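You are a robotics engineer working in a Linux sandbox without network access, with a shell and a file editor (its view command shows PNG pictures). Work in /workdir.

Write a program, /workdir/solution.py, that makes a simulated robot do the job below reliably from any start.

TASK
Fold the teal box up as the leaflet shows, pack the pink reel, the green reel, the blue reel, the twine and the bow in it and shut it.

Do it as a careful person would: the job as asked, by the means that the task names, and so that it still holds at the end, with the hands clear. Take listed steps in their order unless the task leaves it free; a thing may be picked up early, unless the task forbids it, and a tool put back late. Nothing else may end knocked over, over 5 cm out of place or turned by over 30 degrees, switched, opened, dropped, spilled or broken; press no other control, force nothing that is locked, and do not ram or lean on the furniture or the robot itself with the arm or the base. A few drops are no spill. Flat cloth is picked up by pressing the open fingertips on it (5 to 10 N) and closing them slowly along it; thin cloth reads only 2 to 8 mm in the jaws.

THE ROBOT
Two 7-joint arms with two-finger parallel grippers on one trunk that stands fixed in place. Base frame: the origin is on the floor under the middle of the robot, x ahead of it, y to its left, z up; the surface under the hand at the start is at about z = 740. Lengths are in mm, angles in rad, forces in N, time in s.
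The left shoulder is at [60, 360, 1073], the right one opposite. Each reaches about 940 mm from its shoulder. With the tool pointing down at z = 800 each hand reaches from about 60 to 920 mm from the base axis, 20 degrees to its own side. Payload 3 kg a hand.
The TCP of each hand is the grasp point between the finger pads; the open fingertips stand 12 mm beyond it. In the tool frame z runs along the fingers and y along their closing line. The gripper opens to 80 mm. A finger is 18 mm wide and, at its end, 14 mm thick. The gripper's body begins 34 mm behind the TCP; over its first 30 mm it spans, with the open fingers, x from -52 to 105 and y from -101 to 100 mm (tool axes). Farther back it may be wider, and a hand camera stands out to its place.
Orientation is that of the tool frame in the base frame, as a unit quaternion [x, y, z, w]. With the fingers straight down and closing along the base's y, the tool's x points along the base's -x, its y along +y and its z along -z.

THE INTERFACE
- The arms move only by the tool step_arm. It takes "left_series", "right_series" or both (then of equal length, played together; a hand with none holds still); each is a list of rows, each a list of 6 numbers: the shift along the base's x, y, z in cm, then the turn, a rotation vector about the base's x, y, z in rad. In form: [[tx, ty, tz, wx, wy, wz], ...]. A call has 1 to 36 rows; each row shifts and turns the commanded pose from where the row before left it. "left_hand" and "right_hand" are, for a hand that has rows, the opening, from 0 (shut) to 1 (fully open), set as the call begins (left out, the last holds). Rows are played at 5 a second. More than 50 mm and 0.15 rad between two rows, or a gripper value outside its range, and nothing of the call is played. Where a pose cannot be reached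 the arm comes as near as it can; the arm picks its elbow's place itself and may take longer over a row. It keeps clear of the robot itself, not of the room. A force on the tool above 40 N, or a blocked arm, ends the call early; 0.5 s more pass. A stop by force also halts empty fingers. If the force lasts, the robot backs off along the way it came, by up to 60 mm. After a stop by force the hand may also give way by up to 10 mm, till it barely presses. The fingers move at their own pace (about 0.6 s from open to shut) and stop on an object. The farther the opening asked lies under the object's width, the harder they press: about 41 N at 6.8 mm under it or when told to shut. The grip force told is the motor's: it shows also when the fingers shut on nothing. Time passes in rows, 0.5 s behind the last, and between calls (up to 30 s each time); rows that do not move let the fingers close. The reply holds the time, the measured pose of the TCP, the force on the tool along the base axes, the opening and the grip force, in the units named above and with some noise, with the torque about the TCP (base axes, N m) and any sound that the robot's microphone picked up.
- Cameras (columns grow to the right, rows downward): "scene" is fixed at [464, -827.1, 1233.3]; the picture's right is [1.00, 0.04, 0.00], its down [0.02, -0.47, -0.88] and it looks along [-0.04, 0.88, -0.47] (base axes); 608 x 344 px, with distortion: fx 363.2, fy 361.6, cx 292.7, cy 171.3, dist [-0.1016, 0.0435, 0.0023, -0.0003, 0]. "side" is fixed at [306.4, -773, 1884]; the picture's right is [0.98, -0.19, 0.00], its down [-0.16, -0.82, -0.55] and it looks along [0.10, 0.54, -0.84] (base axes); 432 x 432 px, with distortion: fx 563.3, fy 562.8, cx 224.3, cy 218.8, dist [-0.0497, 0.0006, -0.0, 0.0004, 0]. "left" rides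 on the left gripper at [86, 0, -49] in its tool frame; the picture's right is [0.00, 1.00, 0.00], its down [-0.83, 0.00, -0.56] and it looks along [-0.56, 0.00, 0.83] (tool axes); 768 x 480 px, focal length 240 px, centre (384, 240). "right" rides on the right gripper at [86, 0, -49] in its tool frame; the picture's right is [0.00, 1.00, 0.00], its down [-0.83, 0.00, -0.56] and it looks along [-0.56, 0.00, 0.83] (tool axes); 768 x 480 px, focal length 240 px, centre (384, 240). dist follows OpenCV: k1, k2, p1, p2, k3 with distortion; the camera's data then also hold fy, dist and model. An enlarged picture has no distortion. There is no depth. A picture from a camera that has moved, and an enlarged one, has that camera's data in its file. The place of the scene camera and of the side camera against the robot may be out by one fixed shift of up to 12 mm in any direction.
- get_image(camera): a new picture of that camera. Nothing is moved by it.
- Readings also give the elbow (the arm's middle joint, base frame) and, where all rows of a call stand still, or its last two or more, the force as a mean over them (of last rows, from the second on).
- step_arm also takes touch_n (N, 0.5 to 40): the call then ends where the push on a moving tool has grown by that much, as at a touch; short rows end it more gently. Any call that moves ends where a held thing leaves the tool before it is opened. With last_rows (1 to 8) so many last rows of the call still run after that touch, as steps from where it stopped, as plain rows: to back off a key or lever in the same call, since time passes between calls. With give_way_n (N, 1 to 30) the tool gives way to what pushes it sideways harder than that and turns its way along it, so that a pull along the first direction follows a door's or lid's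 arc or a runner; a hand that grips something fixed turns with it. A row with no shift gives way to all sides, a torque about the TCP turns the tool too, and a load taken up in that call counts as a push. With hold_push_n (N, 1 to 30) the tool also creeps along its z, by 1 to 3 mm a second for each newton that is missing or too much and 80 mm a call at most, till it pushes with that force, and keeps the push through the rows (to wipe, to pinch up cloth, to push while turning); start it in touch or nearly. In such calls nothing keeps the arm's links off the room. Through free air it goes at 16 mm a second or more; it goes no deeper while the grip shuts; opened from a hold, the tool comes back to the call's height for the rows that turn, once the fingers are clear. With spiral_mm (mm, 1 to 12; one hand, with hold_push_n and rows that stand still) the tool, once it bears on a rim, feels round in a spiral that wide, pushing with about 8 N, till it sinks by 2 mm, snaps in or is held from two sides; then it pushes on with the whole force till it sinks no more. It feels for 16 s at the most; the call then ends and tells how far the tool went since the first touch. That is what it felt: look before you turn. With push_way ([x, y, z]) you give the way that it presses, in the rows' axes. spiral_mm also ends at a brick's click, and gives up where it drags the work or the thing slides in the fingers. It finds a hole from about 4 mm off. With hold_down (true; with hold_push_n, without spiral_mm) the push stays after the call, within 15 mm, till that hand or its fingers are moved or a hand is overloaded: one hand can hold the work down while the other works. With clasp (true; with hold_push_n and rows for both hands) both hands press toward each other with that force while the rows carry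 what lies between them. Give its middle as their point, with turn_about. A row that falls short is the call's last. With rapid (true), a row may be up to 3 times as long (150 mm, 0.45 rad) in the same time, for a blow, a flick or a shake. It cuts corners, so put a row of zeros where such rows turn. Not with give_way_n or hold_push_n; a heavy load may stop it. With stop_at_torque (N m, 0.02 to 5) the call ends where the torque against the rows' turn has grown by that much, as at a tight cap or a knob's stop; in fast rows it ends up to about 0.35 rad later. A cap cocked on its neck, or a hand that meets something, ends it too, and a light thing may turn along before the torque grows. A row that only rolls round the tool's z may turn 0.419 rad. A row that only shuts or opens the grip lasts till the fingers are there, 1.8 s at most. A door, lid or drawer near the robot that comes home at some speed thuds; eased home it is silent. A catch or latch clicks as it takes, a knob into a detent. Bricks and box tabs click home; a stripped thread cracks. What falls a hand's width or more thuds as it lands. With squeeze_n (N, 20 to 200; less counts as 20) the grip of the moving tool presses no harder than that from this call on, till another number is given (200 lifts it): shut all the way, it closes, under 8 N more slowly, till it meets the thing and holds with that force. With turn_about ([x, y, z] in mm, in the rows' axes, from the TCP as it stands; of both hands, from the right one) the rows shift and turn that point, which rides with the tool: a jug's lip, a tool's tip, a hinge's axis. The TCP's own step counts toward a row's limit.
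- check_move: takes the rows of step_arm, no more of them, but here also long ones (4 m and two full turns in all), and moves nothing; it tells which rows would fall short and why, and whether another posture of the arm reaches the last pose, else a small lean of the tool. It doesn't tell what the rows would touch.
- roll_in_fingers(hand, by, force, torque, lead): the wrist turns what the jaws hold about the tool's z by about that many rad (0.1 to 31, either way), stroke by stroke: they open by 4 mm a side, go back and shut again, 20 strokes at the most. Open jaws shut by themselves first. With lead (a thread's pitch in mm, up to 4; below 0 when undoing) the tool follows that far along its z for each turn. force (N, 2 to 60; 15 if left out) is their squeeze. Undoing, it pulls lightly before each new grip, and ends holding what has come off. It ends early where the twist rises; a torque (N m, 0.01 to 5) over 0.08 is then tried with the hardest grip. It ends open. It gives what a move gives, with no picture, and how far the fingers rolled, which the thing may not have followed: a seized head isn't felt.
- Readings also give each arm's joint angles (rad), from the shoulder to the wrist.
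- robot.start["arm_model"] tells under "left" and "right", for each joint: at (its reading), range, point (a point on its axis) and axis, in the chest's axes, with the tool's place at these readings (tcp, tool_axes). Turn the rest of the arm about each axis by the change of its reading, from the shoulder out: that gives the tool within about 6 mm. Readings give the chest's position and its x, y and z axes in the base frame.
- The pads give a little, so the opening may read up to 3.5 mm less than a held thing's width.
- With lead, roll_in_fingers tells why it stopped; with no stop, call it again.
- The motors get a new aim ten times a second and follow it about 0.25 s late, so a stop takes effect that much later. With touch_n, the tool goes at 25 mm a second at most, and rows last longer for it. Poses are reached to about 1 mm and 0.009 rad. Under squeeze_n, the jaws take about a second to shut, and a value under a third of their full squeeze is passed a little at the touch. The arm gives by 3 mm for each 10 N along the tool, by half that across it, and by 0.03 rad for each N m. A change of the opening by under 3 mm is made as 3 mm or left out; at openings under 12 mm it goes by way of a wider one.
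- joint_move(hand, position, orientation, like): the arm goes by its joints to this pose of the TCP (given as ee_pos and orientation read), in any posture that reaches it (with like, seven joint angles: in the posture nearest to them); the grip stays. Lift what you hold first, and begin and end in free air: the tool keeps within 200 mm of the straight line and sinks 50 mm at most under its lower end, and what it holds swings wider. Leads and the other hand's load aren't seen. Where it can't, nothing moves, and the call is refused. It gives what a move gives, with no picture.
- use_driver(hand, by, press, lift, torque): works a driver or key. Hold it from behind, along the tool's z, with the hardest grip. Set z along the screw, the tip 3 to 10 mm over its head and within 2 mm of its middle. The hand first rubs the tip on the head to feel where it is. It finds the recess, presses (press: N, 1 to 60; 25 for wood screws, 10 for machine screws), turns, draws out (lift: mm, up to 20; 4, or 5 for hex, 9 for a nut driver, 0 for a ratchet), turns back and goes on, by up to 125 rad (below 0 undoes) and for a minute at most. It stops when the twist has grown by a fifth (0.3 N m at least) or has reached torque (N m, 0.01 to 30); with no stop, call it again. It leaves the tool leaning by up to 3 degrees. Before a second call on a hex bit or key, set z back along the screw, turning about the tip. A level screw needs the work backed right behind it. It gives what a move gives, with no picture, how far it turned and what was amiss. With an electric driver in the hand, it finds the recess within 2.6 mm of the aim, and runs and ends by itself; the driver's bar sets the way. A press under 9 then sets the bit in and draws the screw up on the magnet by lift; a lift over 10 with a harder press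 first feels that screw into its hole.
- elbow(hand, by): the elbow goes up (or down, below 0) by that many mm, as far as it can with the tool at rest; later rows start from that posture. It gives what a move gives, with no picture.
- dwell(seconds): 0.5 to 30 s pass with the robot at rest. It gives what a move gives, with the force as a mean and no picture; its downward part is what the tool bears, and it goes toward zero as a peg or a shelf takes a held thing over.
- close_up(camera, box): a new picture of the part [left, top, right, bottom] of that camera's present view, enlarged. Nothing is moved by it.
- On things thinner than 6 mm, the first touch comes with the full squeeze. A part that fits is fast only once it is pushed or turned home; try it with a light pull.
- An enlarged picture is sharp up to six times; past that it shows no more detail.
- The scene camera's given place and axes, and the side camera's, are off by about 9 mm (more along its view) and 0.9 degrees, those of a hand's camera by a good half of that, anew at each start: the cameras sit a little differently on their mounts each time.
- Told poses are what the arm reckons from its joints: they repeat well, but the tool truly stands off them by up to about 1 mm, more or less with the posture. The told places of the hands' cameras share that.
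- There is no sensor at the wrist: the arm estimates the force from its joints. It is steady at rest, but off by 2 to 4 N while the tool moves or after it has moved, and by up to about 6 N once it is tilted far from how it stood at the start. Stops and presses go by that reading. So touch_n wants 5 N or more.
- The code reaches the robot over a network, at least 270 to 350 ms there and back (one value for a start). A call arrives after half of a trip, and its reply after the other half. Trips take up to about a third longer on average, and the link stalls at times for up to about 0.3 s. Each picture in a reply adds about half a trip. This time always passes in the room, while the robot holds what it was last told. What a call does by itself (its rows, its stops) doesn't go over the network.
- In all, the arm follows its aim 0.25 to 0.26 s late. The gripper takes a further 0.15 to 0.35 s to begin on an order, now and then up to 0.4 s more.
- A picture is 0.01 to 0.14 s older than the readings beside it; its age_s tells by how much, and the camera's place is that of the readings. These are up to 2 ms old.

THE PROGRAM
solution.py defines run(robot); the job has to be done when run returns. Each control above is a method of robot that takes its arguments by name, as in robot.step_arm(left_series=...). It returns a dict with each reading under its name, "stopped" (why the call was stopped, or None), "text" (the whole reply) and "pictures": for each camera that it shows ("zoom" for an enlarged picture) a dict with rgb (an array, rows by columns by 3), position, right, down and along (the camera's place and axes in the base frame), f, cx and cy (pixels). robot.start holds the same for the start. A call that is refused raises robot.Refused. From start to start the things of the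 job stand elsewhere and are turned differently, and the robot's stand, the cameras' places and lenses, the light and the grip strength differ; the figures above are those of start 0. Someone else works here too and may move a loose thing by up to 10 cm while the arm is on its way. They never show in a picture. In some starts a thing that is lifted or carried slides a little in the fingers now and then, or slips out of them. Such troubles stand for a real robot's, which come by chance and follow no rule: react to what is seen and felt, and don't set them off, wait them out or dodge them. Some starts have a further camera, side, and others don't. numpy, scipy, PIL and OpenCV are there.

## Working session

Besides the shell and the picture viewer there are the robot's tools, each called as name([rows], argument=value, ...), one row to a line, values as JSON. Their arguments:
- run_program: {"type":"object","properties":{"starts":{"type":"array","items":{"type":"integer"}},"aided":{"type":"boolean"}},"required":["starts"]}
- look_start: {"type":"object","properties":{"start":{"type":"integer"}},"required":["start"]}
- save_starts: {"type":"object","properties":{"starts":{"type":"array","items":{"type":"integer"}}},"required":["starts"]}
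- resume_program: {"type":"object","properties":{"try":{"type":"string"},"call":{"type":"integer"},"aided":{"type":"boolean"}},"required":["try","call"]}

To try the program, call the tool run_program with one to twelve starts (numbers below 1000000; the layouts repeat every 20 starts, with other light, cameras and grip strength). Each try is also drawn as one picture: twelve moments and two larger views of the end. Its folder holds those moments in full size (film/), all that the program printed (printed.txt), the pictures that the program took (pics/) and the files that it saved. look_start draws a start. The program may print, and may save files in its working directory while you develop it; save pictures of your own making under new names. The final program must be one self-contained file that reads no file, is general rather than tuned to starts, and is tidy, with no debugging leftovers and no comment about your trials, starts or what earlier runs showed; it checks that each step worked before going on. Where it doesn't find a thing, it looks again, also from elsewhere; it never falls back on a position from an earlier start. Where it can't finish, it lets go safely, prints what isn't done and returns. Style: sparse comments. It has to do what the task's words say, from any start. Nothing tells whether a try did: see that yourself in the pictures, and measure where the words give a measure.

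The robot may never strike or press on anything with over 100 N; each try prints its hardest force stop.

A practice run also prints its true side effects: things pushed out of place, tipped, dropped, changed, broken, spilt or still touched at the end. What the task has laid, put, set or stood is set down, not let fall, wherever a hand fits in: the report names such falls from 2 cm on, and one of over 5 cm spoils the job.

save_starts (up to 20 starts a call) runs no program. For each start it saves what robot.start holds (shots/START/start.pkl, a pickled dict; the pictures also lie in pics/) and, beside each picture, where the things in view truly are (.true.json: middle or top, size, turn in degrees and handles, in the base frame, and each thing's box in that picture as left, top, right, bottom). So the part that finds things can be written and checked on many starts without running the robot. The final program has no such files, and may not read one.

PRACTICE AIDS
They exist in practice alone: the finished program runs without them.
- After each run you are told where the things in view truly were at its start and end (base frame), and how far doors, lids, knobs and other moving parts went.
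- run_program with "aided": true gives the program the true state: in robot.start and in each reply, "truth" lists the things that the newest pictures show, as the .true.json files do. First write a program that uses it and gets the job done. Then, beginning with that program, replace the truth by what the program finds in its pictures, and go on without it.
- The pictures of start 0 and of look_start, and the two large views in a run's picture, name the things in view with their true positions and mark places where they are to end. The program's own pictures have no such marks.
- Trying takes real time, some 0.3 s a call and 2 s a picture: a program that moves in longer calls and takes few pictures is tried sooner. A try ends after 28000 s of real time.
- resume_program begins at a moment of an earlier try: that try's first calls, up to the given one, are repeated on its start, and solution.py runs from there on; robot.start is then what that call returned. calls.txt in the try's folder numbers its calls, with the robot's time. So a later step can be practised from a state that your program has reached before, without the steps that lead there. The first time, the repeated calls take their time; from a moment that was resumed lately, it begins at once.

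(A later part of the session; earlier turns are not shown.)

```bash
cd /workdir && cat vis.py room.py
```

```text
CARD = 3.0
TEAL = 0.31
ANGLES = ['front', 'top', 'inner', 'back', 'lid', 'flap'] + [
    (kind, s) for s in (1, -1) for kind in ('side', 'front ear', 'back ear', 'wing')]


def mirrored(half):
    return half + [(-x, y) for x, y in half[::-1]]


def blank():
    """Each panel's parent, a point of its crease, the way it points and its outline, all lying flat."""
    wing = [(82.6 + 38 * sind(a), 179.7 - 43 * cosd(a)) for a in range(0, 91, 15)] + [(120.6, 260.3), (82.6, 274.8)]
    panels = {
        'base': (None, (0, 0), (0, 1), mirrored([(86.5, -81.5), (86.5, 81.5)])),
        'front': ('base', (0, -81.5), (0, -1), mirrored([(88, -81.5), (88, -128.5)])),
        'top': ('front', (0, -128.5), (0, -1), mirrored([(86, -128.5), (86, -135.6)])),
        'inner': ('top', (0, -135.6), (0, -1),
                  mirrored([(83.7, -135.6), (80.7, -180.2), (64, -180.2), (62, -183.2), (34, -183.2), (32, -180.2)])),
        'back': ('base', (0, 81.5), (0, 1), mirrored([(85, 81.5), (85, 128.9)])),
        'lid': ('back', (0, 128.9), (0, 1), mirrored([(82.6, 128.9), (82.6, 282.5)])),
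        'flap': ('lid', (0, 282.5), (0, 1), mirrored([(76.8, 282.5), (64.8, 320.4)]))}
    for s in (1, -1):
        for kind, parent, crease, out, outline in (
                ('side', 'base', (86.5, 0), (1, 0), [(86.5, -78), (133.4, -78), (133.4, 78), (86.5, 78)]),
                ('front ear', ('side', s), (0, -78), (0, -1), [(90, -78), (90, -137.8), (122, -137.8), (131.5, -117.3), (131.5, -78)]),
                ('back ear', ('side', s), (0, 78), (0, 1), [(90, 78), (90, 132.6), (120, 132.6), (131.5, 114), (131.5, 78)]),
                ('wing', 'lid', (82.6, 0), (1, 0), wing)):
            panels[kind, s] = (parent, *[np.array(v, float) * (s, 1) for v in (crease, out, outline)])
    return panels


class Box:
    """The carton's place on the table and the angle of each crease."""

    PANELS = blank()

    def __init__(self, pose=(0, 0, 0), angles=None):
        self.pose = np.array(pose, float)
        self.angles = dict(angles or dict.fromkeys(ANGLES, 0.0))

    def frames(self):
        """For each panel the rotation and shift from the flat blank's plane to the base frame."""
        frames = {'base': (turn(UP, self.pose[2]), vec(*self.pose[:2], TABLE + CARD / 2))}
        for name, (parent, crease, out, _) in self.PANELS.items():
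            if parent:
                rot, shift = frames[parent]
                bent, crease = rot @ turn((out[1], -out[0], 0), self.angles[name]), vec(*crease, 0)
                frames[name] = bent, shift + (rot - bent) @ crease
        return frames

    def faces(self):
        """The outlines of both faces of each panel."""
        return [np.c_[self.PANELS[name][3], np.full(len(self.PANELS[name][3]), z)] @ rot.T + shift
                for name, (rot, shift) in self.frames().items() for z in (-CARD / 2, CARD / 2)]

    def placed(self, owner, points):
        """Points of the flat blank, each on the panel with that number, in the base frame."""
        rots, shifts = map(np.array, zip(*self.frames().values()))
        return np.einsum('nij,...nj->...ni', rots[owner], points) + shifts[owner]

    def hides(self, points, eye):
        """Which of the points lie behind a panel."""
        hidden = np.zeros(len(points), bool)
        for number, (rot, shift) in enumerate(self.frames().values()):
            p, e = (points - shift) @ rot, (eye - shift) @ rot
            behind = (p[:, 2] * e[2] < 0) & (abs(p[:, 2]) > 2)
            hidden |= behind & (panel_at(p + (e - p) * p[:, 2:] / np.where(behind, p[:, 2] - e[2], 1)[:, None]) == number)
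        return hidden


def panel_map():
    numbers = np.full((600, 400), -1, np.int32)
    for number, (*_, outline) in enumerate(Box.PANELS.values()):
        cv2.fillPoly(numbers, [np.round(np.array(outline) + 200).astype(np.int32)], number)
    return numbers


PANEL_MAP = panel_map()


def panel_at(points):
    """The number of the panel at these points of the flat blank, or -1."""
    x, y = np.round(points[:, :2] + 200).clip(0, (399, 599)).astype(int).T
    return PANEL_MAP[y, x]


def edge_points(spacing=5.0):
    """Points along all panel outlines: the panel's number, the point, the way along and the way out."""
    found = []
    for number, (*_, outline) in enumerate(Box.PANELS.values()):
        corners = np.c_[outline, np.zeros(len(outline))]
        ahead = np.roll(corners, -1, 0)
        sense = np.sign(np.cross(corners, ahead)[:, 2].sum())
        for a, b in zip(corners, ahead):
            count, along = int(round(np.linalg.norm(b - a) / spacing)) - 1, unit(b - a)
            found += [(number, a + (b - a) * (k + 1) / (count + 1), along, sense * np.cross(along, UP))
                      for k in range(count)]
    return [np.array(column) for column in zip(*found)]


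EDGES = edge_points()


def white_of(rgb):
    """The tint of the bright grey parts of a picture, of which the table is the largest."""
    _, saturation, value = cv2.split(cv2.cvtColor(rgb, cv2.COLOR_RGB2HSV))
    grey = saturation <= max(70, np.percentile(saturation, 30))
    colour = np.median(rgb[grey & (value >= np.percentile(value[grey], 35)) & (value < 250)], 0)
    return (colour / colour[1]).astype(np.float32)


class View:
    """One picture of a hand camera. `mount` is the camera's offset from its told place, which all its views share."""

    def __init__(self, picture, mount, white, spheres):
        self.told = np.array(picture['position']), np.c_[picture['right'], picture['down'], picture['along']]
        self.focal, self.middle = picture['f'], vec(picture['cx'], picture['cy']) - 0.5
        self.mount = mount
        self.rgb = cv2.GaussianBlur(picture['rgb'] / white, (0, 0), 0.8)
        red, green, blue = cv2.split(self.rgb)
        self.red = red
        self.teal = (np.minimum(green, blue) - red) / (np.maximum(green, blue) + 4)
        self.open = self.not_behind(*spheres)

    def camera(self):
        place, axes = self.told
        return place + axes @ self.mount[:3], axes @ Rot.from_rotvec(np.radians(self.mount[3:])).as_matrix()

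    def project(self, points):
        place, axes = self.camera()
        local = (points - place) @ axes
        return self.middle + self.focal * local[..., :2] / np.maximum(local[..., 2:], 10)

    def rays(self, pixels):
        local = np.concatenate([(pixels - self.middle) / self.focal, np.ones_like(pixels[..., :1])], -1)
        return local @ self.camera()[1].T

    def on_level(self, pixels, height):
        """Where the pixels' rays meet the level plane that high over the table."""
        place, rays = self.camera()[0], self.rays(np.asarray(pixels, float))
        return place + rays * (TABLE + height - place[2]) / np.minimum(rays[..., 2:], -0.05)

    def not_behind(self, centres, radii):
        """The pixels that none of the robot's spheres covers."""
        rows, columns = self.red.shape
        rays = self.rays(np.stack(np.meshgrid(np.arange(1.5, columns, 4), np.arange(1.5, rows, 4)), -1))
        centres = centres - self.camera()[0]
        depth = rays / np.linalg.norm(rays, axis=-1, keepdims=True) @ centres.T
        covered = ((depth > 0) & ((centres ** 2).sum(1) - depth ** 2 < radii ** 2)).any(-1)
        covered[-25:] = True
        return cv2.resize((~covered).astype(np.uint8), (columns, rows), interpolation=cv2.INTER_NEAREST)

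    def draw(self, outlines, shrink=1):
        mask = np.zeros(self.red[::shrink, ::shrink].shape, np.uint8)
        for outline in outlines:
            cv2.fillPoly(mask, [np.round(self.project(outline) * 16 / shrink).astype(np.int32)], 1, shift=4)
        return mask


def sample(image, pixels, border=cv2.BORDER_CONSTANT):
    pixels = pixels.astype(np.float32).reshape(len(pixels), -1, 2)
    return cv2.remap(image.astype(np.float32), pixels[..., 0], pixels[..., 1], cv2.INTER_LINEAR, borderMode=border)


def match_outline(view, box, reach):
    """Pairs the box's outline and its brown rims with teal edges within `reach` pixels. Gives the pairs and how many were tried."""
    owner, points, along, out = EDGES
    eye = view.camera()[0]
    places = box.placed(owner, np.array([points + shift for shift in (0, along, out, UP)]))
    middle, ahead, outer, upper = view.project(places)
    normal = (ahead - middle)[:, ::-1] * (1, -1)
    normal /= np.linalg.norm(normal, axis=1, keepdims=True) + 1e-9
    inward = ((outer - middle) * normal).sum(1)
    normal *= np.sign(inward)[:, None]
    thick = CARD * ((upper - middle) * normal).sum(1)
    rim = (panel_at(points + 2 * out) < 0) & ((places[2] - places[0])[:, 2] > 0.45)
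    facing = ((eye - places[0]) * (places[3] - places[0])).sum(1) / np.linalg.norm(eye - places[0], axis=1)
    face = CARD / 2 * np.sign(np.where(rim, facing, thick))[:, None]
    pixels, points = middle + (upper - middle) * face, points + face * UP

    def across(image, steps):
        return sample(image, pixels[:, None] + np.asarray(steps)[:, None] * normal[:, None])

    drawn = view.draw(box.faces())
    outline = (across(drawn, (2.5, 4, 6)).max(1) < 0.3) & (across(drawn, (-3, -5)).min(1) > 0.7)
    plain_rim = (outline | (abs(thick) > 2.2)) & (abs(facing) > 0.12) & ~box.hides(places[0], eye)
    tried = np.where(rim, plain_rim, outline) & (across(view.open, (-5, 0, 5)).min(1) > 0.9)
    steps = np.arange(-reach - 3, reach + 3.1, 0.5)
    teal, red = across(view.teal, steps), across(view.red, steps)
    rise = red[:, 7:-5] - red[:, 5:-7]
    beyond = np.where(rim[:, None], np.minimum(teal[:, 9:-3], teal[:, 12:]), teal[:, 12:])
    edge = (teal[:, :-12] > TEAL) & (beyond < TEAL) & (across(view.open, steps[6:-6]) > 0.9)
    edge = (cv2.dilate(edge.astype(np.uint8), np.ones((1, 5))) > 0) & (rise >= cv2.dilate(rise, np.ones((1, 5))))
    best = (edge * np.minimum(rise, 10) / (1 + (steps[6:-6] / reach) ** 2)).argmax(1).clip(1, rise.shape[1] - 2)
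    before, peak, after = (rise[np.arange(len(best)), best + k] for k in (-1, 0, 1))
    offset = steps[best + 6] + 0.25 * np.clip((after - before) / np.maximum(2 * peak - before - after, 1e-3), -1, 1)
    found = tried & edge[np.arange(len(best)), best] & (peak > 3)
    view.dbg=pixels,tried,found,offset
    return (owner[found], points[found], (pixels + offset[:, None] * normal)[found], normal[found]), tried.sum()


class Fit(namedtuple('Fit', 'box good bad')):
    @property
    def score(self):
        return self.good - self.bad

    @property
    def sound(self):
        return self.good >= 20 and self.good > 1.5 * self.bad


def fit_box(views, box, slack, mounts=(), reaches=(12, 6, 3, 3), play=10.0):
    """Fits the pose, the angles in `slack` (name: spread) and the camera mounts to the views.
    Gives the box, and how many points of its outline the views confirm and how many they don't."""
    names = list(slack)
    first = np.r_[box.pose, [box.angles[n] for n in names], np.zeros(6 * len(mounts))]
    spread = np.r_[play, play, 0.4 * play, list(slack.values()), [5, 5, 5, 0.6, 0.6, 0.6] * len(mounts)]

    def unpack(values):
        for mount, part in zip(mounts, values[3 + len(names):].reshape(-1, 6)):
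            mount[:] = part
        return Box(values[:3], {**box.angles, **dict(zip(names, values[3:]))})

    def misses(values):
        now = unpack(values)
        return np.concatenate([((view.project(now.placed(owner, points)) - pixels) * normal).sum(1)
                               for view, ((owner, points, pixels, normal), _) in zip(views, pairs)])

    values = first.copy()
    for reach in reaches:
        pairs = [match_outline(view, unpack(values), reach) for view in views]
        miss = misses(values)
        slope = np.array([(misses(values + 0.01 * e) - miss) / 0.01 for e in np.eye(len(values))]).T
        step = np.zeros(len(values))
        for scale in (1, 0.5, 0.3, 0.2, 0.2):
            weighted = 0.06 * slope.T / (1 + ((miss + slope @ step) / (scale * reach)) ** 2)
            step = np.linalg.solve(weighted @ slope + np.diag(spread ** -2.0), (first - values) / spread ** 2 - weighted @ miss)
        values += step
    good = (np.abs(misses(values)) < 2.3).sum()
    return Fit(unpack(values), good, sum(count for _, count in pairs) - good)


def search_box(view, angles):
    """Boxes with these angles that cover one of the large teal patches, the best of each quarter turn."""
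    _, labels, stats, _ = cv2.connectedComponentsWithStats(((view.teal > TEAL) & (view.open > 0)).astype(np.uint8))
    shown, best = view.open[::4, ::4], {}

    def middle(mask):
        return view.on_level(4 * np.argwhere(mask).mean(0)[::-1], 0)[:2]

    for label in 1 + np.argsort(-stats[1:, cv2.CC_STAT_AREA])[:2]:
        patch = labels[::4, ::4] == label
        for yaw in range(0, 360, 6) if patch.sum() > 100 else ():
            box, quarter = Box((*middle(patch), yaw), angles), (yaw + 45) % 360 // 90
            for _ in range(4):
                drawn = (view.draw(box.faces(), 4) & shown) > 0
                overlap = (drawn & patch).sum() / (drawn | patch).sum()
                if overlap > best.get(quarter, (0.4,))[0]:
                    best[quarter] = overlap, Box(box.pose, angles)
                if drawn.any():
                    box.pose[:2] += middle(patch) - middle(drawn)
    return [box for _, box in best.values()]


# The middle and spread of each thing's hue, its least saturation, and up to which height it has its full width.
THINGS = {'pink reel': (-21, 9, 0.3, 19), 'green reel': (132, 22, 0.4, 19), 'blue reel': (227, 12, 0.45, 19),
          'twine': (30, 7, 0.4, 19), 'bow': (-2, 9, 0.45, 11.5)}
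THING_WIDTH, THING_HEIGHT = 44.0, 19.0


def find_thing(view, name, floor, least=0.52):
    """The middles of the patches with this thing's colour and at least that share of its size, if it stands on that height."""
    hue, saturation, _ = cv2.split(cv2.cvtColor(view.rgb, cv2.COLOR_RGB2HSV))
    middle, spread, palest, top = THINGS[name]
    mask = (abs((hue - middle + 180) % 360 - 180) < spread) & (saturation > palest) & (view.open > 0)
    mask = ~opened(~mask, 3) if name == 'bow' else opened(~opened(~mask, 1), 2)  # upside down, the bow shows only a fringe
    ring = np.array([(THING_WIDTH / 2 * cosd(a), THING_WIDTH / 2 * sind(a), z - THING_HEIGHT / 2)
                     for a in range(0, 360, 15) for z in (0, top)])

    def extent(pixels):
        flat = view.on_level(pixels, floor + THING_HEIGHT / 2)[:, :2].astype(np.float32)
        centre, sides, _ = cv2.minAreaRect(flat)
        return vec(*centre, TABLE + floor + THING_HEIGHT / 2), np.sort(sides)

    found = []
    for contour in cv2.findContours(mask.astype(np.uint8), cv2.RETR_EXTERNAL, cv2.CHAIN_APPROX_NONE)[0]:
        centre, sides = extent(contour[:, 0])
        drawn, expected = extent(view.project(centre + ring))
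        if (least * expected < sides).all() and (sides < 1.25 * expected).all():
            found.append((np.abs(sides - expected).sum(), 2 * centre - drawn))
    return [centre for _, centre in sorted(found, key=lambda item: item[0])]


def disc(radius):
    return cv2.getStructuringElement(cv2.MORPH_ELLIPSE, (2 * radius + 1, 2 * radius + 1))


def hull(mask):
    filled = np.zeros(mask.shape, np.uint8)
    if mask.any():
        cv2.fillConvexPoly(filled, cv2.convexHull(cv2.findNonZero(mask.astype(np.uint8))), 1)
    return filled > 0


def patches(mask, least):
    """The mask's connected parts of more than `least` cells, and an empty one."""
    _, labels, stats, _ = cv2.connectedComponentsWithStats(mask.astype(np.uint8), connectivity=4)
    return [(labels == n) & mask for n, area in enumerate(stats[:, cv2.CC_STAT_AREA]) if n == 0 or area > least]


def opened(mask, radius):
    return cv2.morphologyEx(mask.astype(np.uint8), cv2.MORPH_OPEN, disc(radius)) > 0


def grown(mask, radius):
    return cv2.dilate(mask.astype(np.uint8), disc(radius)) > 0


class Room:
    """A map of the table. For each cell it tells how far it is to the table's edge, to any thing and to a tall one."""

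    CELL, CORNER, SHAPE = 4.0, vec(150, -760), (210, 320)

    def __init__(self, views, box):
        cells = np.stack(np.indices(self.SHAPE), -1) * self.CELL + self.CORNER
        cells = np.concatenate([cells, np.full((*self.SHAPE, 1), TABLE)], -1)
        slate, carton = np.zeros((2, *self.SHAPE), bool)
        votes = np.zeros(self.SHAPE)
        for view in views:
            pixels = view.project(cells)
            seen = sample(view.open, pixels) > 0.99
            covered = sample(view.draw(box.faces()), pixels) > 0.5
            logs = cv2.GaussianBlur(np.log(view.rgb + 6), (0, 0), 1.0)
            steep = np.hypot(*np.gradient(logs[..., 1]))
            logs = sample(logs, pixels)
            tint = logs - logs[..., 1:2] * (1, 0, 1)
            around = grown(covered, 9) & ~grown(covered, 3) & seen
            if around.sum() < 200:
                continue
            red, light, blue = np.moveaxis(tint - np.median(tint[around], 0), -1, 0)
            plain = opened((np.hypot(red, blue) < 0.09) & (light > -0.7) & (sample(steep, pixels) < 0.02), 2)
            votes += seen * np.where(plain, 1, -1.8)
            slate |= seen & (blue - red > 0.12) & (light < -0.25) & (sample(view.teal, pixels) < TEAL) & ~grown(covered, 2)
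            carton |= covered & seen
        table = votes > 0
        share = table.sum(1) / (~grown(carton, 3)).sum(1)
        table[:np.convolve(share, [1] * 5 + [-1] * 5, 'same')[:100].argmax() - 1] = False
        free = np.any(patches(opened(table | grown(carton, 4), 6), 1200), 0)
        top = hull(table & free)
        board = grown(hull(max(patches(opened(slate & top, 3), 0), key=np.sum)), 1)
        tall = np.any([hull(patch) for patch in patches(opened(top & ~free & ~grown(board, 4), 6), 400)], 0)
        self.to_edge = self.distance(~top)
        self.to_thing = self.distance(opened(top & ~free, 2) | board | tall)
        self.to_tall = self.distance(tall)

    def distance(self, mask):
        outside, inside = (cv2.distanceTransform(m.astype(np.uint8), cv2.DIST_L2, 5) for m in (~mask, mask))
        return self.CELL * (outside - inside)

    def read(self, table, points):
        return sample(table, ((points[..., :2] - self.CORNER) / self.CELL)[..., ::-1], cv2.BORDER_REPLICATE)

    def clearance(self, points, low=34):
        """For each row of points (x, y, height), their least distance from the things, which are `low` or tall and leaning back."""
        leaning = self.read(self.to_tall, points - points[..., 2:] * vec(0.55, 0, 0))
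        return np.where(points[..., 2] < low, self.read(self.to_thing, points), leaning).min(-1)


def at_poses(poses, points):
    """Points of the box's frame for each of the box's poses, as (x, y, height)."""
    x, y, z = np.asarray(points, float).T
    cos, sin = cosd(poses[:, 2:]), sind(poses[:, 2:])
    return np.stack(np.broadcast_arrays(poses[:, :1] + cos * x - sin * y, poses[:, 1:2] + sin * x + cos * y, z), -1)


HAND_CORNERS = np.array([(x, y, -34) for x in (-32, 32) for y in (-100, -50, 0, 50, 100)]
                        + [(98, 0, -37), (-52, 0, -65)] + [(x, y, 12) for x in (-9, 9) for y in (-13, 13)])


def margin(room, poses, stations):
    """For each pose of the box, by how many mm the hands could stand at the stations (hand, TCP, rotation)."""
    margins = []
    for hand, tcp, rot in stations:
        spots = at_poses(poses, [tcp, tcp - 207 * rot[:, 2]])
        x, y = (spots[:, 1, :2] - (60, 360 * SIDE[hand])).T
        roll = SIDE[hand] * (poses[:, 2] + np.degrees(np.arctan2(rot[1, 0], rot[0, 0]) - np.arctan2(y, x)))
        margins += [np.hypot(x, y) - NEAREST, FARTHEST - np.hypot(x, y), 3 * ((roll + 60) % 360 - 26),
                    np.linalg.norm(spots[..., :2] - (60, -360 * SIDE[hand]), axis=2).min(1) - 230,
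                    room.clearance(at_poses(poses, tcp + HAND_CORNERS @ rot.T))]
        if tcp[2] < 20:
            margins.append(room.read(room.to_edge, spots)[:, 0] - (4 if tcp[2] < 13 else 50))
    return np.min(margins, 0)


def outline_of(box):
    corners = Box((0, 0, 0), box.angles).placed(*EDGES[:2])[::3]
    return corners - TABLE * UP


def choose_place(room, box, steps):
    """The pose to slide the box to, at which many of the next steps (stations, range of yaw) can be done; or None."""
    poses = np.stack(np.meshgrid(np.arange(380, 680, 8.0), np.arange(-380, 80, 10.0), np.arange(160, 216, 5.0)), -1).reshape(-1, 3)
    outline = outline_of(box)
    least, count = np.full(len(poses), 18.0), np.zeros(len(poses))
    going = np.flatnonzero(room.clearance(at_poses(poses, outline)) > 5)
    for stations, (low, high) in steps:
        going = going[(low <= poses[going, 2]) & (poses[going, 2] <= high)]
        if not len(going):
            break
        spare = margin(room, poses[going], stations)
        going, spare = going[spare > 4], spare[spare > 4]
        least[going] = np.minimum(least[going], spare)
        count[going] += 1
    merit = 5 * count + least - 0.3 * abs(poses[:, 2] - 180) - 0.03 * np.linalg.norm(poses[:, :2] - box.pose[:2], axis=1)
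    allowed = min(room.clearance(at_poses(box.pose[None], outline))[0] - 2, 3)
    for best in np.argsort(-merit):
        if count[best] and room.clearance(at_poses(np.linspace(box.pose, poses[best], 20), outline)).min() >= allowed:
            return poses[best]
    return None
```

```bash
cd /workdir && cat job.py main.py final.py dev.py e.py mk.sh lg.sh fk.sh
```

```text
TIP, FINGER, FINGER_HALF = 12.0, 13.0, 8.5


class Job(Rig):
    """The rig with what it has seen. Its work frame is the box's: x toward the robot, y from the front wall to the lid."""

    def __init__(self, robot):
        super().__init__(robot)
        self.mounts = {h: np.zeros(6) for h in (L, R)}
        self.white = {}
        self.box, self.room, self.holding = Box(), None, None
        self.things, self.packed = {}, {}

    def view(self, hand):
        self.call('dwell', seconds=0.5)
        picture = self.robot.get_image(camera=hand)['pictures'][hand]
        if hand not in self.white:
            self.white[hand] = white_of(picture['rgb'])
        parts = [finger_spheres(*self.measured(h), self.width(h)) for h in (L, R)]
        parts.append(self.arms[other(hand)].spheres(self.joints(other(hand))))
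        return View(picture, self.mounts[hand], self.white[hand], [np.concatenate(column) for column in zip(*parts)])

    def take(self, box):
        self.box = box
        box.pose[2] %= 360
        self.set_frame(*box.pose)

    def slack(self):
        """By how many degrees each crease may stand off its last known angle."""
        return {name: 4.0 if abs(angle) > 3 else 0.7 for name, angle in self.box.angles.items()}

    def look_over(self, ahead=370):
        """Both cameras' views of the whole work place, from high up."""
        self.set_frame(0, 0, 180)
        for hand in sorted((L, R), key=lambda h: -self.pos(h)[1] * SIDE[h]):
            start = self.within_reach(hand, vec(*self.pos(hand)[:2], HIGH), 720)
            self.transit(hand, [(start, None), (vec(-ahead, -200 * SIDE[hand], HIGH), down(0))], 80)
        return [self.view(h) for h in (L, R)]

    def find_box(self):
        """Looks for the box all over the table; gives the views that show it."""
        for ahead in (370, 470, 570):
            views = self.look_over(ahead)
            guesses = [box for view in views for box in search_box(view, self.box.angles)]
            fits = [fit_box(views, box, self.slack() if self.room else {}, reaches=(14, 10, 6, 4)) for box in guesses]
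            best = max(fits, key=lambda fit: fit.good, default=None)
            if best and best.good > 0.6 * best.bad + 20:
                self.take(best.box)
                return views
        raise Trouble('the box was not found')

    def survey(self):
        """Looks at the flat blank from three sides with each camera, which tells how the cameras sit, and maps the table."""
        views = self.find_box()
        self.set_frame(0, 0, 180)
        middle = -(self.box.frames()['back'][0] @ vec(0, 70, 0))[:2] - self.box.pose[:2]
        for hand in (L, R):
            self.transit(hand, [(vec(-400, -430 * SIDE[hand], HIGH), down(-90 * SIDE[hand]))])
        for hand in (L, R):
            s, home = SIDE[hand], (self.aim_pos(hand), self.aim_rot(hand))
            for azimuth, shift, height in ((180, (-50, -30 * s), 310), (90, (20, -130 * s), 190)):
                x, y = middle + shift
                spot = self.within_reach(hand, vec(x, s * min(s * y, 170), height), 700)
                self.transit(hand, [(vec(*spot[:2], 310), down(-s * azimuth)), (spot, None)])
                views.append(self.view(hand))
            self.transit(hand, [(vec(*spot[:2], 310), None), home])
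        fit = fit_box(views, self.box, {}, list(self.mounts.values()), (14, 10, 6, 3, 3))
        if fit.good < 8 * fit.bad:
            self.mounts = {h: np.zeros(6) for h in (L, R)}
            raise Trouble('the views of the flat box do not agree')
        self.take(fit.box)
        self.room = Room(views, self.box)
        for view in views[::-1]:
            self.note_things(view)

    def sightings(self, view, name, floor, least=0.52):
        """The places on the table at which the view shows the thing, the likeliest first."""
        places = [p for p in find_thing(view, name, floor, least)
                  if self.room.read(self.room.to_edge, p[None]) > -10 and self.room.read(self.room.to_tall, p[None]) > -25]
        return sorted(places, key=lambda p: np.linalg.norm(p - self.things.get(name, p)))

    def note_things(self, view):
        for name in THINGS:
            for place in self.sightings(view, name, 6)[:1]:
                self.things[name] = place

    def look(self, hand, *guesses):
        """Takes the box's place and angles from one picture. Each guess holds angles that may have come about."""
        view = self.view(hand)
        fits = [fit_box([view], Box(self.box.pose, {**self.box.angles, **guess}), {**self.slack(), **dict.fromkeys(guess, 10.0)},
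                        reaches=reaches) for guess in guesses or [{}] for reaches in ((5, 3, 3), (14, 9, 5, 3))]
        best = max(fits, key=lambda fit: fit.score + 5 * (fit is fits[0]))
        if best.sound and np.linalg.norm(best.box.pose[:2] - self.box.pose[:2]) < 18:
            self.take(best.box)
        elif guesses or not self.holding:
            raise Trouble('the box is not where it was')
        return view

    def check_unmoved(self, hand):
        """For a camera too close to the box to measure it well."""
        fit = fit_box([self.view(hand)], self.box, self.slack(), reaches=(8, 5, 3))
        if fit.good < 14 or np.linalg.norm(fit.box.pose[:2] - self.box.pose[:2]) > 6:
            raise Trouble('the box is not where it was')

    def stand_by(self, hand, y):
        """Takes the idle hand to its own side, at least as far as y."""
        if (self.aim_pos(hand)[1] - y) * SIDE[hand] > 0:
            self.transit(hand, [(self.within_reach(hand, vec(0, y, 190)), down(-90 * SIDE[hand]))])

    def come_down(self, hand, p, rot, grip, height=HOVER):
        """Looks at the box from over a place, then sinks to it."""
        self.hover(hand, p, rot, grip, height)
        self.look(hand)
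        self.sink(hand, p, rot)

    def hold(self, hand, tcp, rot, bias=(0, 0), force=24, gap=80):
        """Presses the box to the table with the open fingertips until `release`."""
        if self.holding == (hand, *tcp, *bias):
            return
        self.release()
        if self.pos(other(hand))[2] > 100:
            self.stand_by(other(hand), tcp[1] + 230 * SIDE[hand])
        self.come_down(hand, tcp + 7 * UP, rot, gap)
        self.press(hand, bias, force=force)
        self.holding = (hand, *tcp, *bias)

    def release(self):
        if self.holding:
            hand, self.holding = self.holding[0], None
            self.rise(hand)

    def slide(self, pose):
        """Moves the box over the table: by a wall that stands, else with the fingertips on its flat back wall."""
        count = int(max(np.linalg.norm(pose[:2] - self.box.pose[:2]) / 6, abs(pose[2] - self.box.pose[2]) / 1.5)) + 2
        angles = self.box.angles

        def along(p):
            poses = np.linspace(self.box.pose, pose, count)
            return [(self.in_frame(place[0] + TABLE * UP), turn(UP, yaw - poses[0, 2]) @ rot)
                    for place, yaw in zip(at_poses(poses, [p]), poses[:, 2])]

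        grips = [station(L, 0, -78, 42, -180)] if angles['front'] > 80 else []
        grips += [station(h, s * (86.5 + 39 * cosd(angles['side', s])), 0, 42, -90 * SIDE[h])
                  for h in (L, R) for s in (1, -1) if angles['side', s] > 76]
        spare = [min(margin(self.room, np.linspace(self.box.pose, pose, count), [grip]).min(), 0) for grip in grips]
        pinch = angles['front'] > 80 or max(spare, default=-np.inf) > -5
        hand, spot, rot = grips[np.argmax(spare)] if pinch else station(R, -28, 114, CARD + TIP + 7, 90)
        self.release()
        self.stand_by(other(hand), SIDE[hand] * (330 + max(SIDE[hand] * self.in_frame(vec(*pose[:2], TABLE))[1], 0)))
        self.come_down(hand, spot, rot, 34 if pinch else 80)
        if pinch:
            try:
                self.go(hand, (spot, rot), grip=0, rest=6)
                self.go(hand, *along(spot + 0.5 * UP), rest=2)
            finally:
                self.go(hand, (self.aim_pos(hand), None), grip=34, rest=4)
        else:
            spot = self.touch(hand, -UP, 14, step=1.0)
            if spot is None:
                raise Trouble('the box was not felt')
            way = along(spot)
            self.go(hand, *way[:1] * 7, *way, rest=2, hold_push_n=17, push_way=[0, 0, -1])
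        self.rise(hand)
        self.find_box()

    def let_go(self):
        """Takes both hands up and out of whatever they touch."""
        self.holding = None
        for hand in (L, R) if self.pos(L)[2] > self.pos(R)[2] else (R, L):
            self.sync(hand)
            if self.pos(hand)[2] < 260:
                back = self.aim_pos(hand) - 25 * self.aim_rot(hand)[:, 2]
                self.go(hand, (back, None, 6), (vec(*back[:2], max(back[2] + 30, 190)), None), rest=2)
                self.sync(hand)

    def recover(self, mishap):
        print('Looking again:', mishap)
        self.let_go()
        self.find_box()


def steps():
    return [Survey(), Side(1), Side(-1), Ear(1, -1), Ear(-1, -1), Front(), Ear(-1, 1), Ear(1, 1), Flap(), Wing(-1), Wing(1),
            BackWall(), *[Pack(name) for name in THINGS], Shut()]


def make_room(job, todo):
    """Slides the box to where the next step can be done, unless it lies there."""
    step = todo[0]
    for slack in (0, 0, 4, 10):
        pose = job.box.pose
        askew = max(step.yaws[0] - pose[2], pose[2] - step.yaws[1])
        if askew < 2 + slack / 2 and margin(job.room, pose[None], step.stations)[0] > -slack:
            return
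        place = choose_place(job.room, job.box, [(later.stations, later.yaws) for later in todo])
        if place is not None and slack < 10:
            job.slide(place)
    raise Trouble('there is no room')


def attempt(job, todo):
    """Does the first of the steps, with a fresh look after each mishap."""
    mishap = None
    for _ in range(5):
        try:
            if mishap:
                job.recover(mishap)
            mishap = None
            if todo[0].stations:
                make_room(job, todo)
            if todo[0].do(job):
                return
        except Trouble as trouble:
            mishap = trouble
    raise mishap or Trouble('it did not stay')


def run(robot):
    job, todo = Job(robot), steps()
    try:
        while todo:
            attempt(job, todo)
            todo.pop(0)
        print('The box is folded, packed and shut.')
    except (Trouble, robot.Refused) as trouble:
        print('Stopped at %s: %s.' % (todo[0].name, trouble))
        print('Not done:', ', '.join(step.name for step in todo))
    try:
        job.let_go()
    except (Trouble, robot.Refused) as trouble:
        print('The hands may not be clear:', trouble)


# ---- development helpers
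import traceback, pickle
SHORT={'right side':('side',1),'left side':('side',-1),'right front ear':('front ear',1),'left front ear':('front ear',-1),'right back ear':('back ear',1),'left back ear':('back ear',-1),'front wall':'front','wall top':'top','inner wall':'inner','back wall':'back','lid':'lid','right lid wing':('wing',1),'left lid wing':('wing',-1),'lid flap':'flap'}
def sn(k): return k if isinstance(k,str) else ''.join(w[0] for w in k[0].split())+('+' if k[1]>0 else '-')
LOG=open('log.txt','w')
def log(*a): print(*a,file=LOG,flush=True)
def f1(v): return str(np.round(v,1).tolist()).replace(' ','')
class Dev(Job):
    n=0; T=None; calls=0
    def __init__(s,robot):
        super().__init__(robot)
        class P:
            Refused=robot.Refused; start=robot.start
            def __getattr__(_,k): return getattr(robot,k)
            def joint_move(_,**k):
                try: return robot.joint_move(**k)
                except robot.Refused as e: log('  REFUSED',str(e)[:150]); raise
            def get_image(_,camera):
                s.shot=robot.get_image(camera=camera); return s.shot
        s.robot=P()
    def view(s,hand):
        v=super().view(hand); picture=s.shot['pictures'][hand]; s.T=s.shot.get('truth')
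        parts = [finger_spheres(*s.measured(h), s.width(h)) for h in (L, R)]+[s.arms[other(hand)].spheres(s.joints(other(hand)))]
        sph=[np.concatenate(column) for column in zip(*parts)]
        pickle.dump((hand,{k:v for k,v in picture.items() if k!='rgb'},cv2.imencode('.png',picture['rgb'])[1],sph,s.T,s.box.pose.copy(),dict(s.box.angles),s.mounts[hand].copy(),s.white.get(hand)),open(f'v{s.n:03d}.pkl','wb')); s.n+=1
        return v
    def find_box(s):
        old=s.box.pose.copy(); r=super().find_box(); s.note(f"  find v{s.n-1} moved{f1(s.box.pose-old)}"); return r
    def note(s,o):
        for t in s.T or []:
            if t['name']=='teal box': o+=' err'+f1([*(s.axes.T@(s.origin-t['centre']))[:2],(s.box.pose[2]-t['yaw']+180)%360-180])
        for t in s.T or []:
            k=SHORT.get(t['name'][9:])
            if k and 'now' in t and max(abs(t['now']),abs(s.box.angles[k]))>1.5: o+=f" {sn(k)}={t['now']:.0f}/{s.box.angles[k]:.0f}"
        log(o)
    def look(s,hand,*g):
        old=s.box.pose.copy()
        try: return super().look(hand,*g)
        finally: s.note(f"  look v{s.n-1} {hand[0]} moved{f1(s.box.pose-old)}")
    def check_unmoved(s,hand):
        try: return super().check_unmoved(hand)
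        finally: s.note(f"  look v{s.n-1} check")
    def move(s,ways,grip=None,rest=0,**o):
        why='EXC'
        try:
            why=super().move(ways,grip,rest,**o); return why
        finally:
            if why=='EXC': pickle.dump((ways,s.aim,s.origin,s.axes,{h:s.joints(h) for h in (L,R)},s.robot.start['arm_model'],s.robot.start['chest position']),open(f"exc_{s.last['time']:.0f}.pkl",'wb'))
            ex=[l[:100] for l in s.last['text'].split('\n') if not l.startswith(('stops so far','time','left_','right_','chest','left joints','right joints','stopped'))]
            m=f"    t{s.last['time']:.0f} {traceback.extract_stack()[-3].name}"
            for h in (L,R):
                if h in ways or s.pos(h)[2]<100: m+=f" {h[0].upper() if h in ways else h[0]}{f1(s.pos(h))} e{f1(s.pos(h)-s.aim_pos(h))} F{f1(s.force(h))} g{s.width(h):.0f}"
            log(m,('touch' if why and 'as much as was asked' in why else (s.last['stopped'] or why or '')[:150]),*ex)
    def hop(s,hand,way,swivel):
        t=s.last['time']; s.nj=0
        try: super().hop(hand,way,swivel)
        finally: log(f"    t{s.last['time']:.0f} hop {hand[0]} {s.last['time']-t:.1f}s sw{s.arms[hand].swivel(s.joints(hand)):.0f} e{f1(s.pos(hand)-s.aim_pos(hand))} q{f1(s.joints(hand))}",s.last['stopped'] or '')
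    chunk=0
    cam='scene'
    def peek(s):
        T=s.robot.get_image(camera=s.cam).get('truth') or []
        b=[t for t in T if t['name']=='teal box']
        log('    t%.0f peek'%s.last['time'],*[f"{sn(SHORT[t['name'][9:]])}={t['now']:.0f}" for t in sorted(T,key=lambda t:t['name']) if t['name'][9:] in s.show and 'now' in t],*[f"box{f1(s.in_frame(np.array(t['centre'])))} tilt{t.get('tilt')}" for t in b])
    show=('back wall','lid','lid flap')
    def go(s,hand,*way,grip=None,**o):
        if not s.chunk or len(way)<4: return super().go(hand,*way,grip=grip,**o)
        for i in range(0,len(way),s.chunk):
            why=super().go(hand,*way[i:i+s.chunk],grip=grip,**o); s.peek()
        return why
    def slide(s,pose):
        log(' SLIDE',f1(s.box.pose),f1(pose)); super().slide(pose); log(' SLID',f1(s.box.pose))
    def recover(s,e):
        log(f"! t{s.last['time']:.0f} {e} @"+'/'.join(f.name for f in traceback.extract_tb(e.__traceback__)[1:4])); super().recover(e)
    def save(s,tag):
        pickle.dump((s.box.pose,s.box.angles,s.mounts,s.white,s.room and s.room.__dict__,s.holding,s.aim,s.things,s.packed),open(f'state_{tag}.pkl','wb'))
    def load(s,path):
        pose,ang,s.mounts,s.white,d,s.holding,s.aim,*more=pickle.load(open(path,'rb')); s.things,s.packed=more or ({},{}); s.room=Room.__new__(Room); s.room.__dict__=d; s.take(Box(pose,ang))
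def work(g,todo,n0=-1):
    for k in range(len(todo)):
        g.save(n0+k); log('STEP',n0+k,todo[k].name,'t%.0f'%g.last['time'],f1(g.box.pose)); attempt(g,todo[k:])
def run(robot):
    g=Dev(robot)
    try: main(g); g.let_go(); print('DONE t%.0f'%g.last['time'])
    except Trouble as e: log('! END',e); g.let_go(); print('TROUBLE',e,'t%.0f'%g.last['time'],traceback.format_exc().split('\n')[-8:-3:2])
def main(g):
    aim=dict(g.aim); g.load('/workdir/runs/077_start104/state_16.pkl'); g.aim=aim; g.holding=None
    g.box.angles.update(back=52,lid=52,flap=50); g.find_box()
    g.chunk=4; g.cam='left'; g.show=('back wall','lid','lid flap','left lid wing','right lid wing')
    try: log('RESULT',Shut().do(g))
    finally: g.chunk=0; g.peek()
#!/bin/bash
cat core.py kin.py vis.py room.py job.py steps.py pack.py main.py dev.py e.py > solution.py; python3 -c "import solution" ; rm -f log.txt
#!/bin/bash
# lg.sh RUN : summary ; lg.sh RUN t0 t1 : detail
f=$(ls -d runs/$1*)/log.txt
if [ -z "$2" ]; then grep -v "^    t" $f | grep -v "^  look" | cut -c1-${W:-110}; else awk -v a=$2 -v b=$3 '/^    t/{t=substr($1,2)+0} t>=a&&t<=b' $f | cut -c3-${W:-190}; fi
#!/bin/bash
python3 fake.py "$@" 2>&1 | cut -c1-220 > f.txt; grep -c " ok " f.txt; awk '/FAIL|^  |Error/{print;next} {if (substr($6,4)+0<4 || substr($7,4,4)+0<0.03) print}' f.txt
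```

```bash
cd /workdir && cat steps.py
```

```text
def station(hand, x, y, z, *attitude):
    return hand, vec(x, y, z), down(*attitude)


def tcp_for(rot, point, way):
    """The TCP that puts the foot of the shut fingers' back that faces `way` at `point`."""
    side = np.sign(rot[:, 1] @ way)
    return point - rot @ vec(0, side * FINGER, TIP) + FINGER_HALF * abs(rot[2, 0]) * UP


def grip_edge(job, hand, rot, edge, out):
    """Sets the back of the shut fingers against a flat panel's edge, just over the table; gives the TCP there."""
    start = tcp_for(rot, edge + 7 * out, -out)
    job.sink(hand, start + 4 * UP, rot)
    floor = job.touch(hand, -UP, 13, step=0.4)
    if floor is None:
        raise Trouble('the table was not felt')
    start[2] = floor[2] + 1.5
    job.go(hand, (start + 1.5 * UP, rot, 1.5), (start - out, rot, 0.6))
    hit = job.touch(hand, -out, 14, step=0.5, force=5)
    if hit is None:
        raise Trouble("the card's edge was not felt")
    height = 0.3 - 0.7 * out @ job.outward(hand)  # pushing toward its shoulder, the arm gives way upward
    job.go(hand, (vec(*(hit + out)[:2], floor[2] + max(height, 0.5)), rot, 1))
    return vec(*hit[:2], floor[2] + height)


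def fold_up(job, hand, rot, name, hinge, out, width, over, times):
    """Lifts a flat panel by its edge, then bends it on to `over` degrees with the fingertip."""
    def by_edge(a):
        return pivot + (width - 4 - 0.1 * a) * cosd(a) * out + width * sind(a) * UP

    def by_face(a):
        if a <= 90:
            reach, height = width * cosd(a) + CARD / 2 * sind(a) - 3, max(5.0, width * sind(a) - 11)
        else:
            r = min((width - 12) / sind(a), width - 7)
            reach, height = r * cosd(a) - 1.5 * sind(a), r * sind(a) + CARD / 2 + 1.5 * cosd(a)
        return pivot + reach * out + height * UP

    pivot = tcp_for(rot, hinge, -out) + 0.8 * UP
    clear = pivot + (width + 7) * out
    job.hover(hand, clear, rot, 0, HOVER)
    job.look(hand)
    if job.box.angles[name] < 14:
        foot = grip_edge(job, hand, rot, hinge + width * out, out)
        pivot = foot - width * out
        job.go(hand, (by_edge(0), rot, 1.7), rest=2)
        job.go(hand, *[(by_edge(a), rot, 3) for a in range(5, 51, 5)], rest=2)
        job.go(hand, *[(by_edge(a) + (50 - a) / 3 * out, rot, 6) for a in (40, 30, 20)], (foot + 5 * out + 5 * UP, rot, 4))
    else:
        job.sink(hand, clear + 5 * UP, rot)
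    there = [(by_face(a), rot, 6) for a in range(90, over - 4, 10)] + [(by_face(over), rot, 3)] * 2
    back = [(by_face(a), rot, 8) for a in range(over - 10, 65, -10)]
    job.go(hand, *[(by_face(a), rot, 4) for a in range(20, 90, 10)], *there)
    job.go(hand, *(back + there) * (times - 1), *back, (by_face(70) + 12 * out, rot, 6))
    job.rise(hand)


def nudge_side(job, s):
    """Presses a side that has sagged upright again."""
    rot, start = down(-90, 12, -90), vec(130 * s, -60, 37 + TIP)
    job.come_down(L, start, rot, 0)
    job.go(L, (start - vec(30 * s, 0, 0), rot, 5), rest=2)
    job.go(L, (start, rot, 5))
    job.rise(L)


class Step:
    """One step of the job: where the hands stand for it, at which yaws of the box it can be done, and the doing."""

    name, stations, yaws = '', [], (160, 205)

    def do(self, job):
        """Gives whether the step is seen to be done."""
        raise NotImplementedError


class Survey(Step):
    name = 'finding the box'

    def do(self, job):
        job.survey()
        return True


class Side(Step):
    yaws = (160, 188)

    def __init__(self, s):
        self.s, self.name = s, 'the near side' if s > 0 else 'the far side'
        self.hand = L if s > 0 else R
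        self.stations = [station(other(self.hand), -31 * s, 56 * s, 15, 90 * s, 3, 90 * s),
                         station(self.hand, 154 * s, -58 * s, 12, -90 * s)]

    def do(self, job):
        s, name = self.s, ('side', self.s)
        job.hold(*self.stations[0], bias=(1.5 * s, 0), gap=80 if s > 0 else 62)
        fold_up(job, self.hand, self.stations[1][2], name, vec(86.5 * s, -58 * s, 0), vec(s, 0, 0), 47, 166, 2)
        job.look(self.hand, {name: 86, ('front ear', s): -33, ('back ear', s): -33}, {name: 5}, {name: 30}, {name: 55})
        return job.box.angles[name] > 76


class Ear(Step):
    def __init__(self, s, end):
        self.s, self.end = s, end
        self.crease = ('back ear' if end > 0 else 'front ear', s)
        self.name = 'the %s %s' % ('near' if s > 0 else 'far', self.crease[0])
        self.hand = R if end > 0 else L
        self.yaws = (160, 215 if s > 0 else 205)
        self.stations = [station(L, 0, -79, 64.5, -90, 10, -90) if end > 0 else station(R, 15, 150, 15, 0),
                         station(self.hand, 142 * s, 118 * end, 42, 90 * end, 12, 90 * end)]

    def do(self, job):
        s, end, hand, rot, over = self.s, self.end, self.hand, self.stations[1][2], 170

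        def spot(a):
            height = 45 - 12 * min(a, 120) / 120
            hinge = vec(s * (86.5 + height * sind(1.5 if end > 0 else 8)), 78 * end, 0)
            along, face = vec(-s * sind(a), end * cosd(a), 0), vec(s * cosd(a), end * sind(a), 0)
            reach = CARD / 2 + FINGER * abs(cosd(a)) + FINGER_HALF * abs(sind(a))
            return hinge + 40 * along + reach * face + (30 + TIP) * UP

        job.hold(*self.stations[0])
        job.come_down(hand, spot(0) + vec(40 * s, 0, 0), rot, 0)
        back = [(spot(a), rot, 8) for a in range(over - 15, 80, -15)]
        there = [(spot(over), rot, 4)] * 2
        job.go(hand, *[(spot(a), rot, 6) for a in range(0, over, 15)], *there)
        job.go(hand, *back, *back[::-1], *there, *back, (spot(70), rot, 8))
        job.rise(hand)
        job.look(hand, {self.crease: 94}, {self.crease: -30}, {self.crease: 10})
        return job.box.angles[self.crease] > 70


class Front(Step):
    """Raises the front wall, rolls the inner wall over the ears and presses its tabs home."""

    name, yaws, X = 'the front wall', (163, 205), -25
    stations = [station(R, 40, 92, 15, 0), station(L, X, -202, 12, 180), station(L, X, -251, 24, 180),
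                *[station(L, 130 * s, -60, 49, -90, 12, -90) for s in (1, -1)]]
    STANDING, SPRUNG = {'front': 90, 'top': 82, 'inner': 97}, {'front': 52, 'top': 57, 'inner': 48}

    def __init__(self):
        self.rounds = 0

    def do(self, job):
        curled = job.box.angles['top'] > 30
        if curled and self.stands(job):
            job.sink(L, vec(self.X, -78, 27), down(180))
        else:
            job.hold(*self.stations[0], bias=(0, -1), force=20)
            for _ in range(3):
                if self.edge(job)[1] < 17:
                    self.lift(job)
            if self.edge(job)[1] < 17:
                raise Trouble('the front wall did not rise')
            for s in (1, -1):
                nudge_side(job, s)
            (self.set_up_again if curled else self.roll)(job)
            self.turn_down(job)
        self.lock(job)
        job.rise(L)
        self.rounds += 1
        return self.stands(job) and (job.clicks >= 2 or self.rounds >= 3)

    def stands(self, job):
        job.hover(L, vec(self.X, -78), down(180), 30, HOVER)
        job.look(L, self.STANDING, self.SPRUNG)
        return job.box.angles['front'] > 80

    def edge(self, job):
        """The distance of the inner wall's edge from the front crease, and the angle at which it stands."""
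        rot, shift = job.box.frames()['inner']
        _, y, z = job.in_frame(rot @ vec(0, -181, 0) + shift) - (0, -81.5, CARD / 2)
        return np.hypot(y, z), np.degrees(np.arctan2(z, -y))

    def lift(self, job):
        out, rot = vec(0, -1, 0), down(180)
        job.hover(L, self.stations[1][1], rot, 0, HOVER)
        job.look(L)
        width, first = self.edge(job)
        edge = vec(self.X, -81.5 - width * cosd(first), 0)
        if first < 6:
            foot, first = grip_edge(job, L, rot, edge, out), 0
        else:
            job.sink(L, tcp_for(rot, edge + 9 * out, -out) + (width * sind(first) - 7) * UP, rot)
            foot = job.touch(L, -out, 18, step=0.6, force=5)
            foot = job.aim_pos(L) if foot is None else foot
        pivot = foot - width * vec(0, -cosd(first), sind(first))

        def by_edge(a):
            return pivot + (width - 3 - 0.07 * a) * cosd(a) * out + (width - 0.07 * a) * sind(a) * UP

        job.go(L, (by_edge(first), rot, 2.5), rest=2)
        job.go(L, *[(by_edge(a), rot, 4) for a in np.arange(first + 5, 71, 5)], rest=2)
        job.go(L, *[(by_edge(a) + (70 - a) / 2 * out, rot, 8) for a in (60, 50, 40, 30, 20)])
        job.rise(L)
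        job.look(L, *[{'front': a, 'top': min(a / 2, 7)} for a in (23, 16, 9, 2, 30)])

    def roll(self, job):
        rot = down(180)

        def at(y, z):
            return vec(self.X, y - 25 - FINGER, z + TIP), rot, 4

        def up(a):
            return -81.5 - 100.5 * cosd(a) - 1.5 * sind(a), 1.5 + 100.5 * sind(a) - 1.5 * cosd(a) - (12 - 7 * (a - 30) / 60)

        def over(a):
            r = 48 - 13 * a / 70
            return -82 + r * sind(a) - 1.5 * cosd(a), 48.5 + r * cosd(a) + 5 * sind(a)

        job.come_down(L, at(-188, up(15)[1])[0], rot, 50)
        way = [up(a) for a in range(15, 91, 5)] + [over(a) for a in range(10, 71, 10)] + [(-42, 61)]
        job.box.angles.update(self.SPRUNG)
        job.go(L, *[at(*p) for p in way])
        self.straddle(job, (50, -101, 57, 16))

    def set_up_again(self, job):
        """Pushes a wall that has sprung back upright with the outer finger, and brings the inner one over it."""
        job.come_down(L, *self.jaws(80, -130, 66, 25), 80, 170)
        self.straddle(job, (80, -100, 71, 25), (80, -84, 74, 25), (68, -84, 69, 25), (56, -84, 64, 25), (46, -84, 58, 23))

    def turn_down(self, job):
        job.clicks = 0
        self.straddle(job, (36, -84, 50, 16), (36, -84, 38, 12), (36, -84, 24, 7), (33, -84, 18, 4))
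        job.release()  # the tabs jolt the base when they meet it
        self.straddle(job, (26, -84, 14, 0), (21, -84, 9, 0))
        if job.pos(L)[2] > 33:
            raise Trouble('the inner wall did not go down')

    def jaws(self, gap, outer, inner, lean):
        """The pose with the outer fingertip at that y and the inner one at that height. Leaning, only the tip meets the wall."""
        rot = down(180, lean, -90)
        return vec(self.X, outer + gap / 2 * cosd(lean), inner - gap / 2 * sind(lean)) - TIP * rot[:, 2], rot

    def straddle(self, job, *stages):
        for stage in stages:
            for _ in range(2):
                with suppress(Overload):
                    if not job.go(L, (*self.jaws(*stage), 4), grip=stage[0], rest=1, touch_n=20):
                        break

    def lock(self, job):
        """Pinches the double wall and rocks it till both tabs have clicked."""
        p, rot = vec(self.X, -76, 21), down(180)
        try:
            job.go(L, (p, rot, 4), grip=0, rest=5)
            for _ in range(5):
                job.go(L, (p, down(180, 6, 90)), (p, down(180, 4, -90)), rest=3)
                if job.width(L) < 11.5:
                    break
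            for lean in (4, 8, -4, 8, -4, 9, -4, 10):
                if job.clicks < 2:
                    job.go(L, (vec(self.X, -78, 16), down(180, lean, 90), 2), rest=3)
        finally:
            job.go(L, (vec(self.X, -78, 22), rot, 3), grip=30, rest=3)


class Flap(Step):
    name, yaws = 'the flap', (160, 186)
    stations = [station(L, 15, 135, 15, 0), station(R, -52, 339, 12, 180, 15, 180)]

    def do(self, job):
        job.hold(*self.stations[0], bias=(0, 1.5))
        fold_up(job, R, self.stations[1][2], 'flap', vec(-52, 282.5, 0), vec(0, 1, 0), 38, 100, 1)
        job.look(R, {'flap': 52}, {'flap': 5})
        return job.box.angles['flap'] > 35


class Wing(Step):
    def __init__(self, s):
        self.s, self.name = s, 'the near wing' if s > 0 else 'the far wing'
        self.yaws = (165, 215) if s > 0 else (170, 200)
        self.stations = [station(L, 0, 146, 17, -90, 20, -90), station(R, 141 * s, 248, 12, 90)]

    def do(self, job):
        s, name = self.s, ('wing', self.s)
        job.hold(*self.stations[0], bias=(2.5 * s, 0), gap=70)
        fold_up(job, R, down(90), name, vec(84 * s, 248, 0), vec(s, 0, 0), 36.4, 176, 2)
        job.look(R, {name: 95}, {name: 5}, {name: 30}, {name: 60})
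        return job.box.angles[name] > 80


class BackWall(Step):
    """Creases the back wall by carrying the lid up by its flap."""

    name, yaws = 'the back wall', (165, 195)
    stations = [station(L, 0, -78, 65, -90, 25, -90), station(R, 0, 296, 28, 180, 20, 90),
                station(R, 0, 82, 220, 180, 39, -90), station(R, 0, 290, 110, 180, 30, 90)]

    def do(self, job):
        def at(a, depth, step=8):
            rot = down(180, np.interp(a, (0, 25, 85), (-20, -5, 39)), -90)
            reach = np.interp(a, (0, 20), (200.5, 198.5))
            return vec(0, 81.5 + reach * cosd(a), CARD / 2 + reach * sind(a)) - depth * rot[:, 2], rot, step

        job.release()
        job.stand_by(L, -150)
        _, pinch, rot = self.stations[1]
        job.come_down(R, pinch, rot, 36)
        try:
            job.go(R, (pinch + 4 * UP, rot, 1.5), grip=0, rest=4)
            if job.width(R) < 1:
                raise Trouble('the flap was not gripped')
            job.box.angles['flap'] += 18
            job.hold(*self.stations[0], force=18)
            depth = (vec(0, 282.5, CARD / 2) - job.pos(R)) @ rot[:, 2]
            job.go(R, at(4, depth, 3), *[at(a, depth) for a in range(7, 86, 3)], rest=1)
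            job.go(R, *[at(a, depth, 14) for a in range(81, 36, -4)], rest=1)
        finally:
            job.box.angles['flap'] = 52
            job.go(R, (job.aim_pos(R), None), grip=40, rest=4)
        job.go(R, (job.aim_pos(R) - 70 * job.aim_rot(R)[:, 2], None, 10), (vec(0, 170, 240), down(180)), rest=1)
        job.release()
        job.look(R, {'back': 32, 'lid': 5}, {'back': 17, 'lid': 17}, {'back': 2, 'lid': 2})
        return job.box.angles['back'] > 18
```

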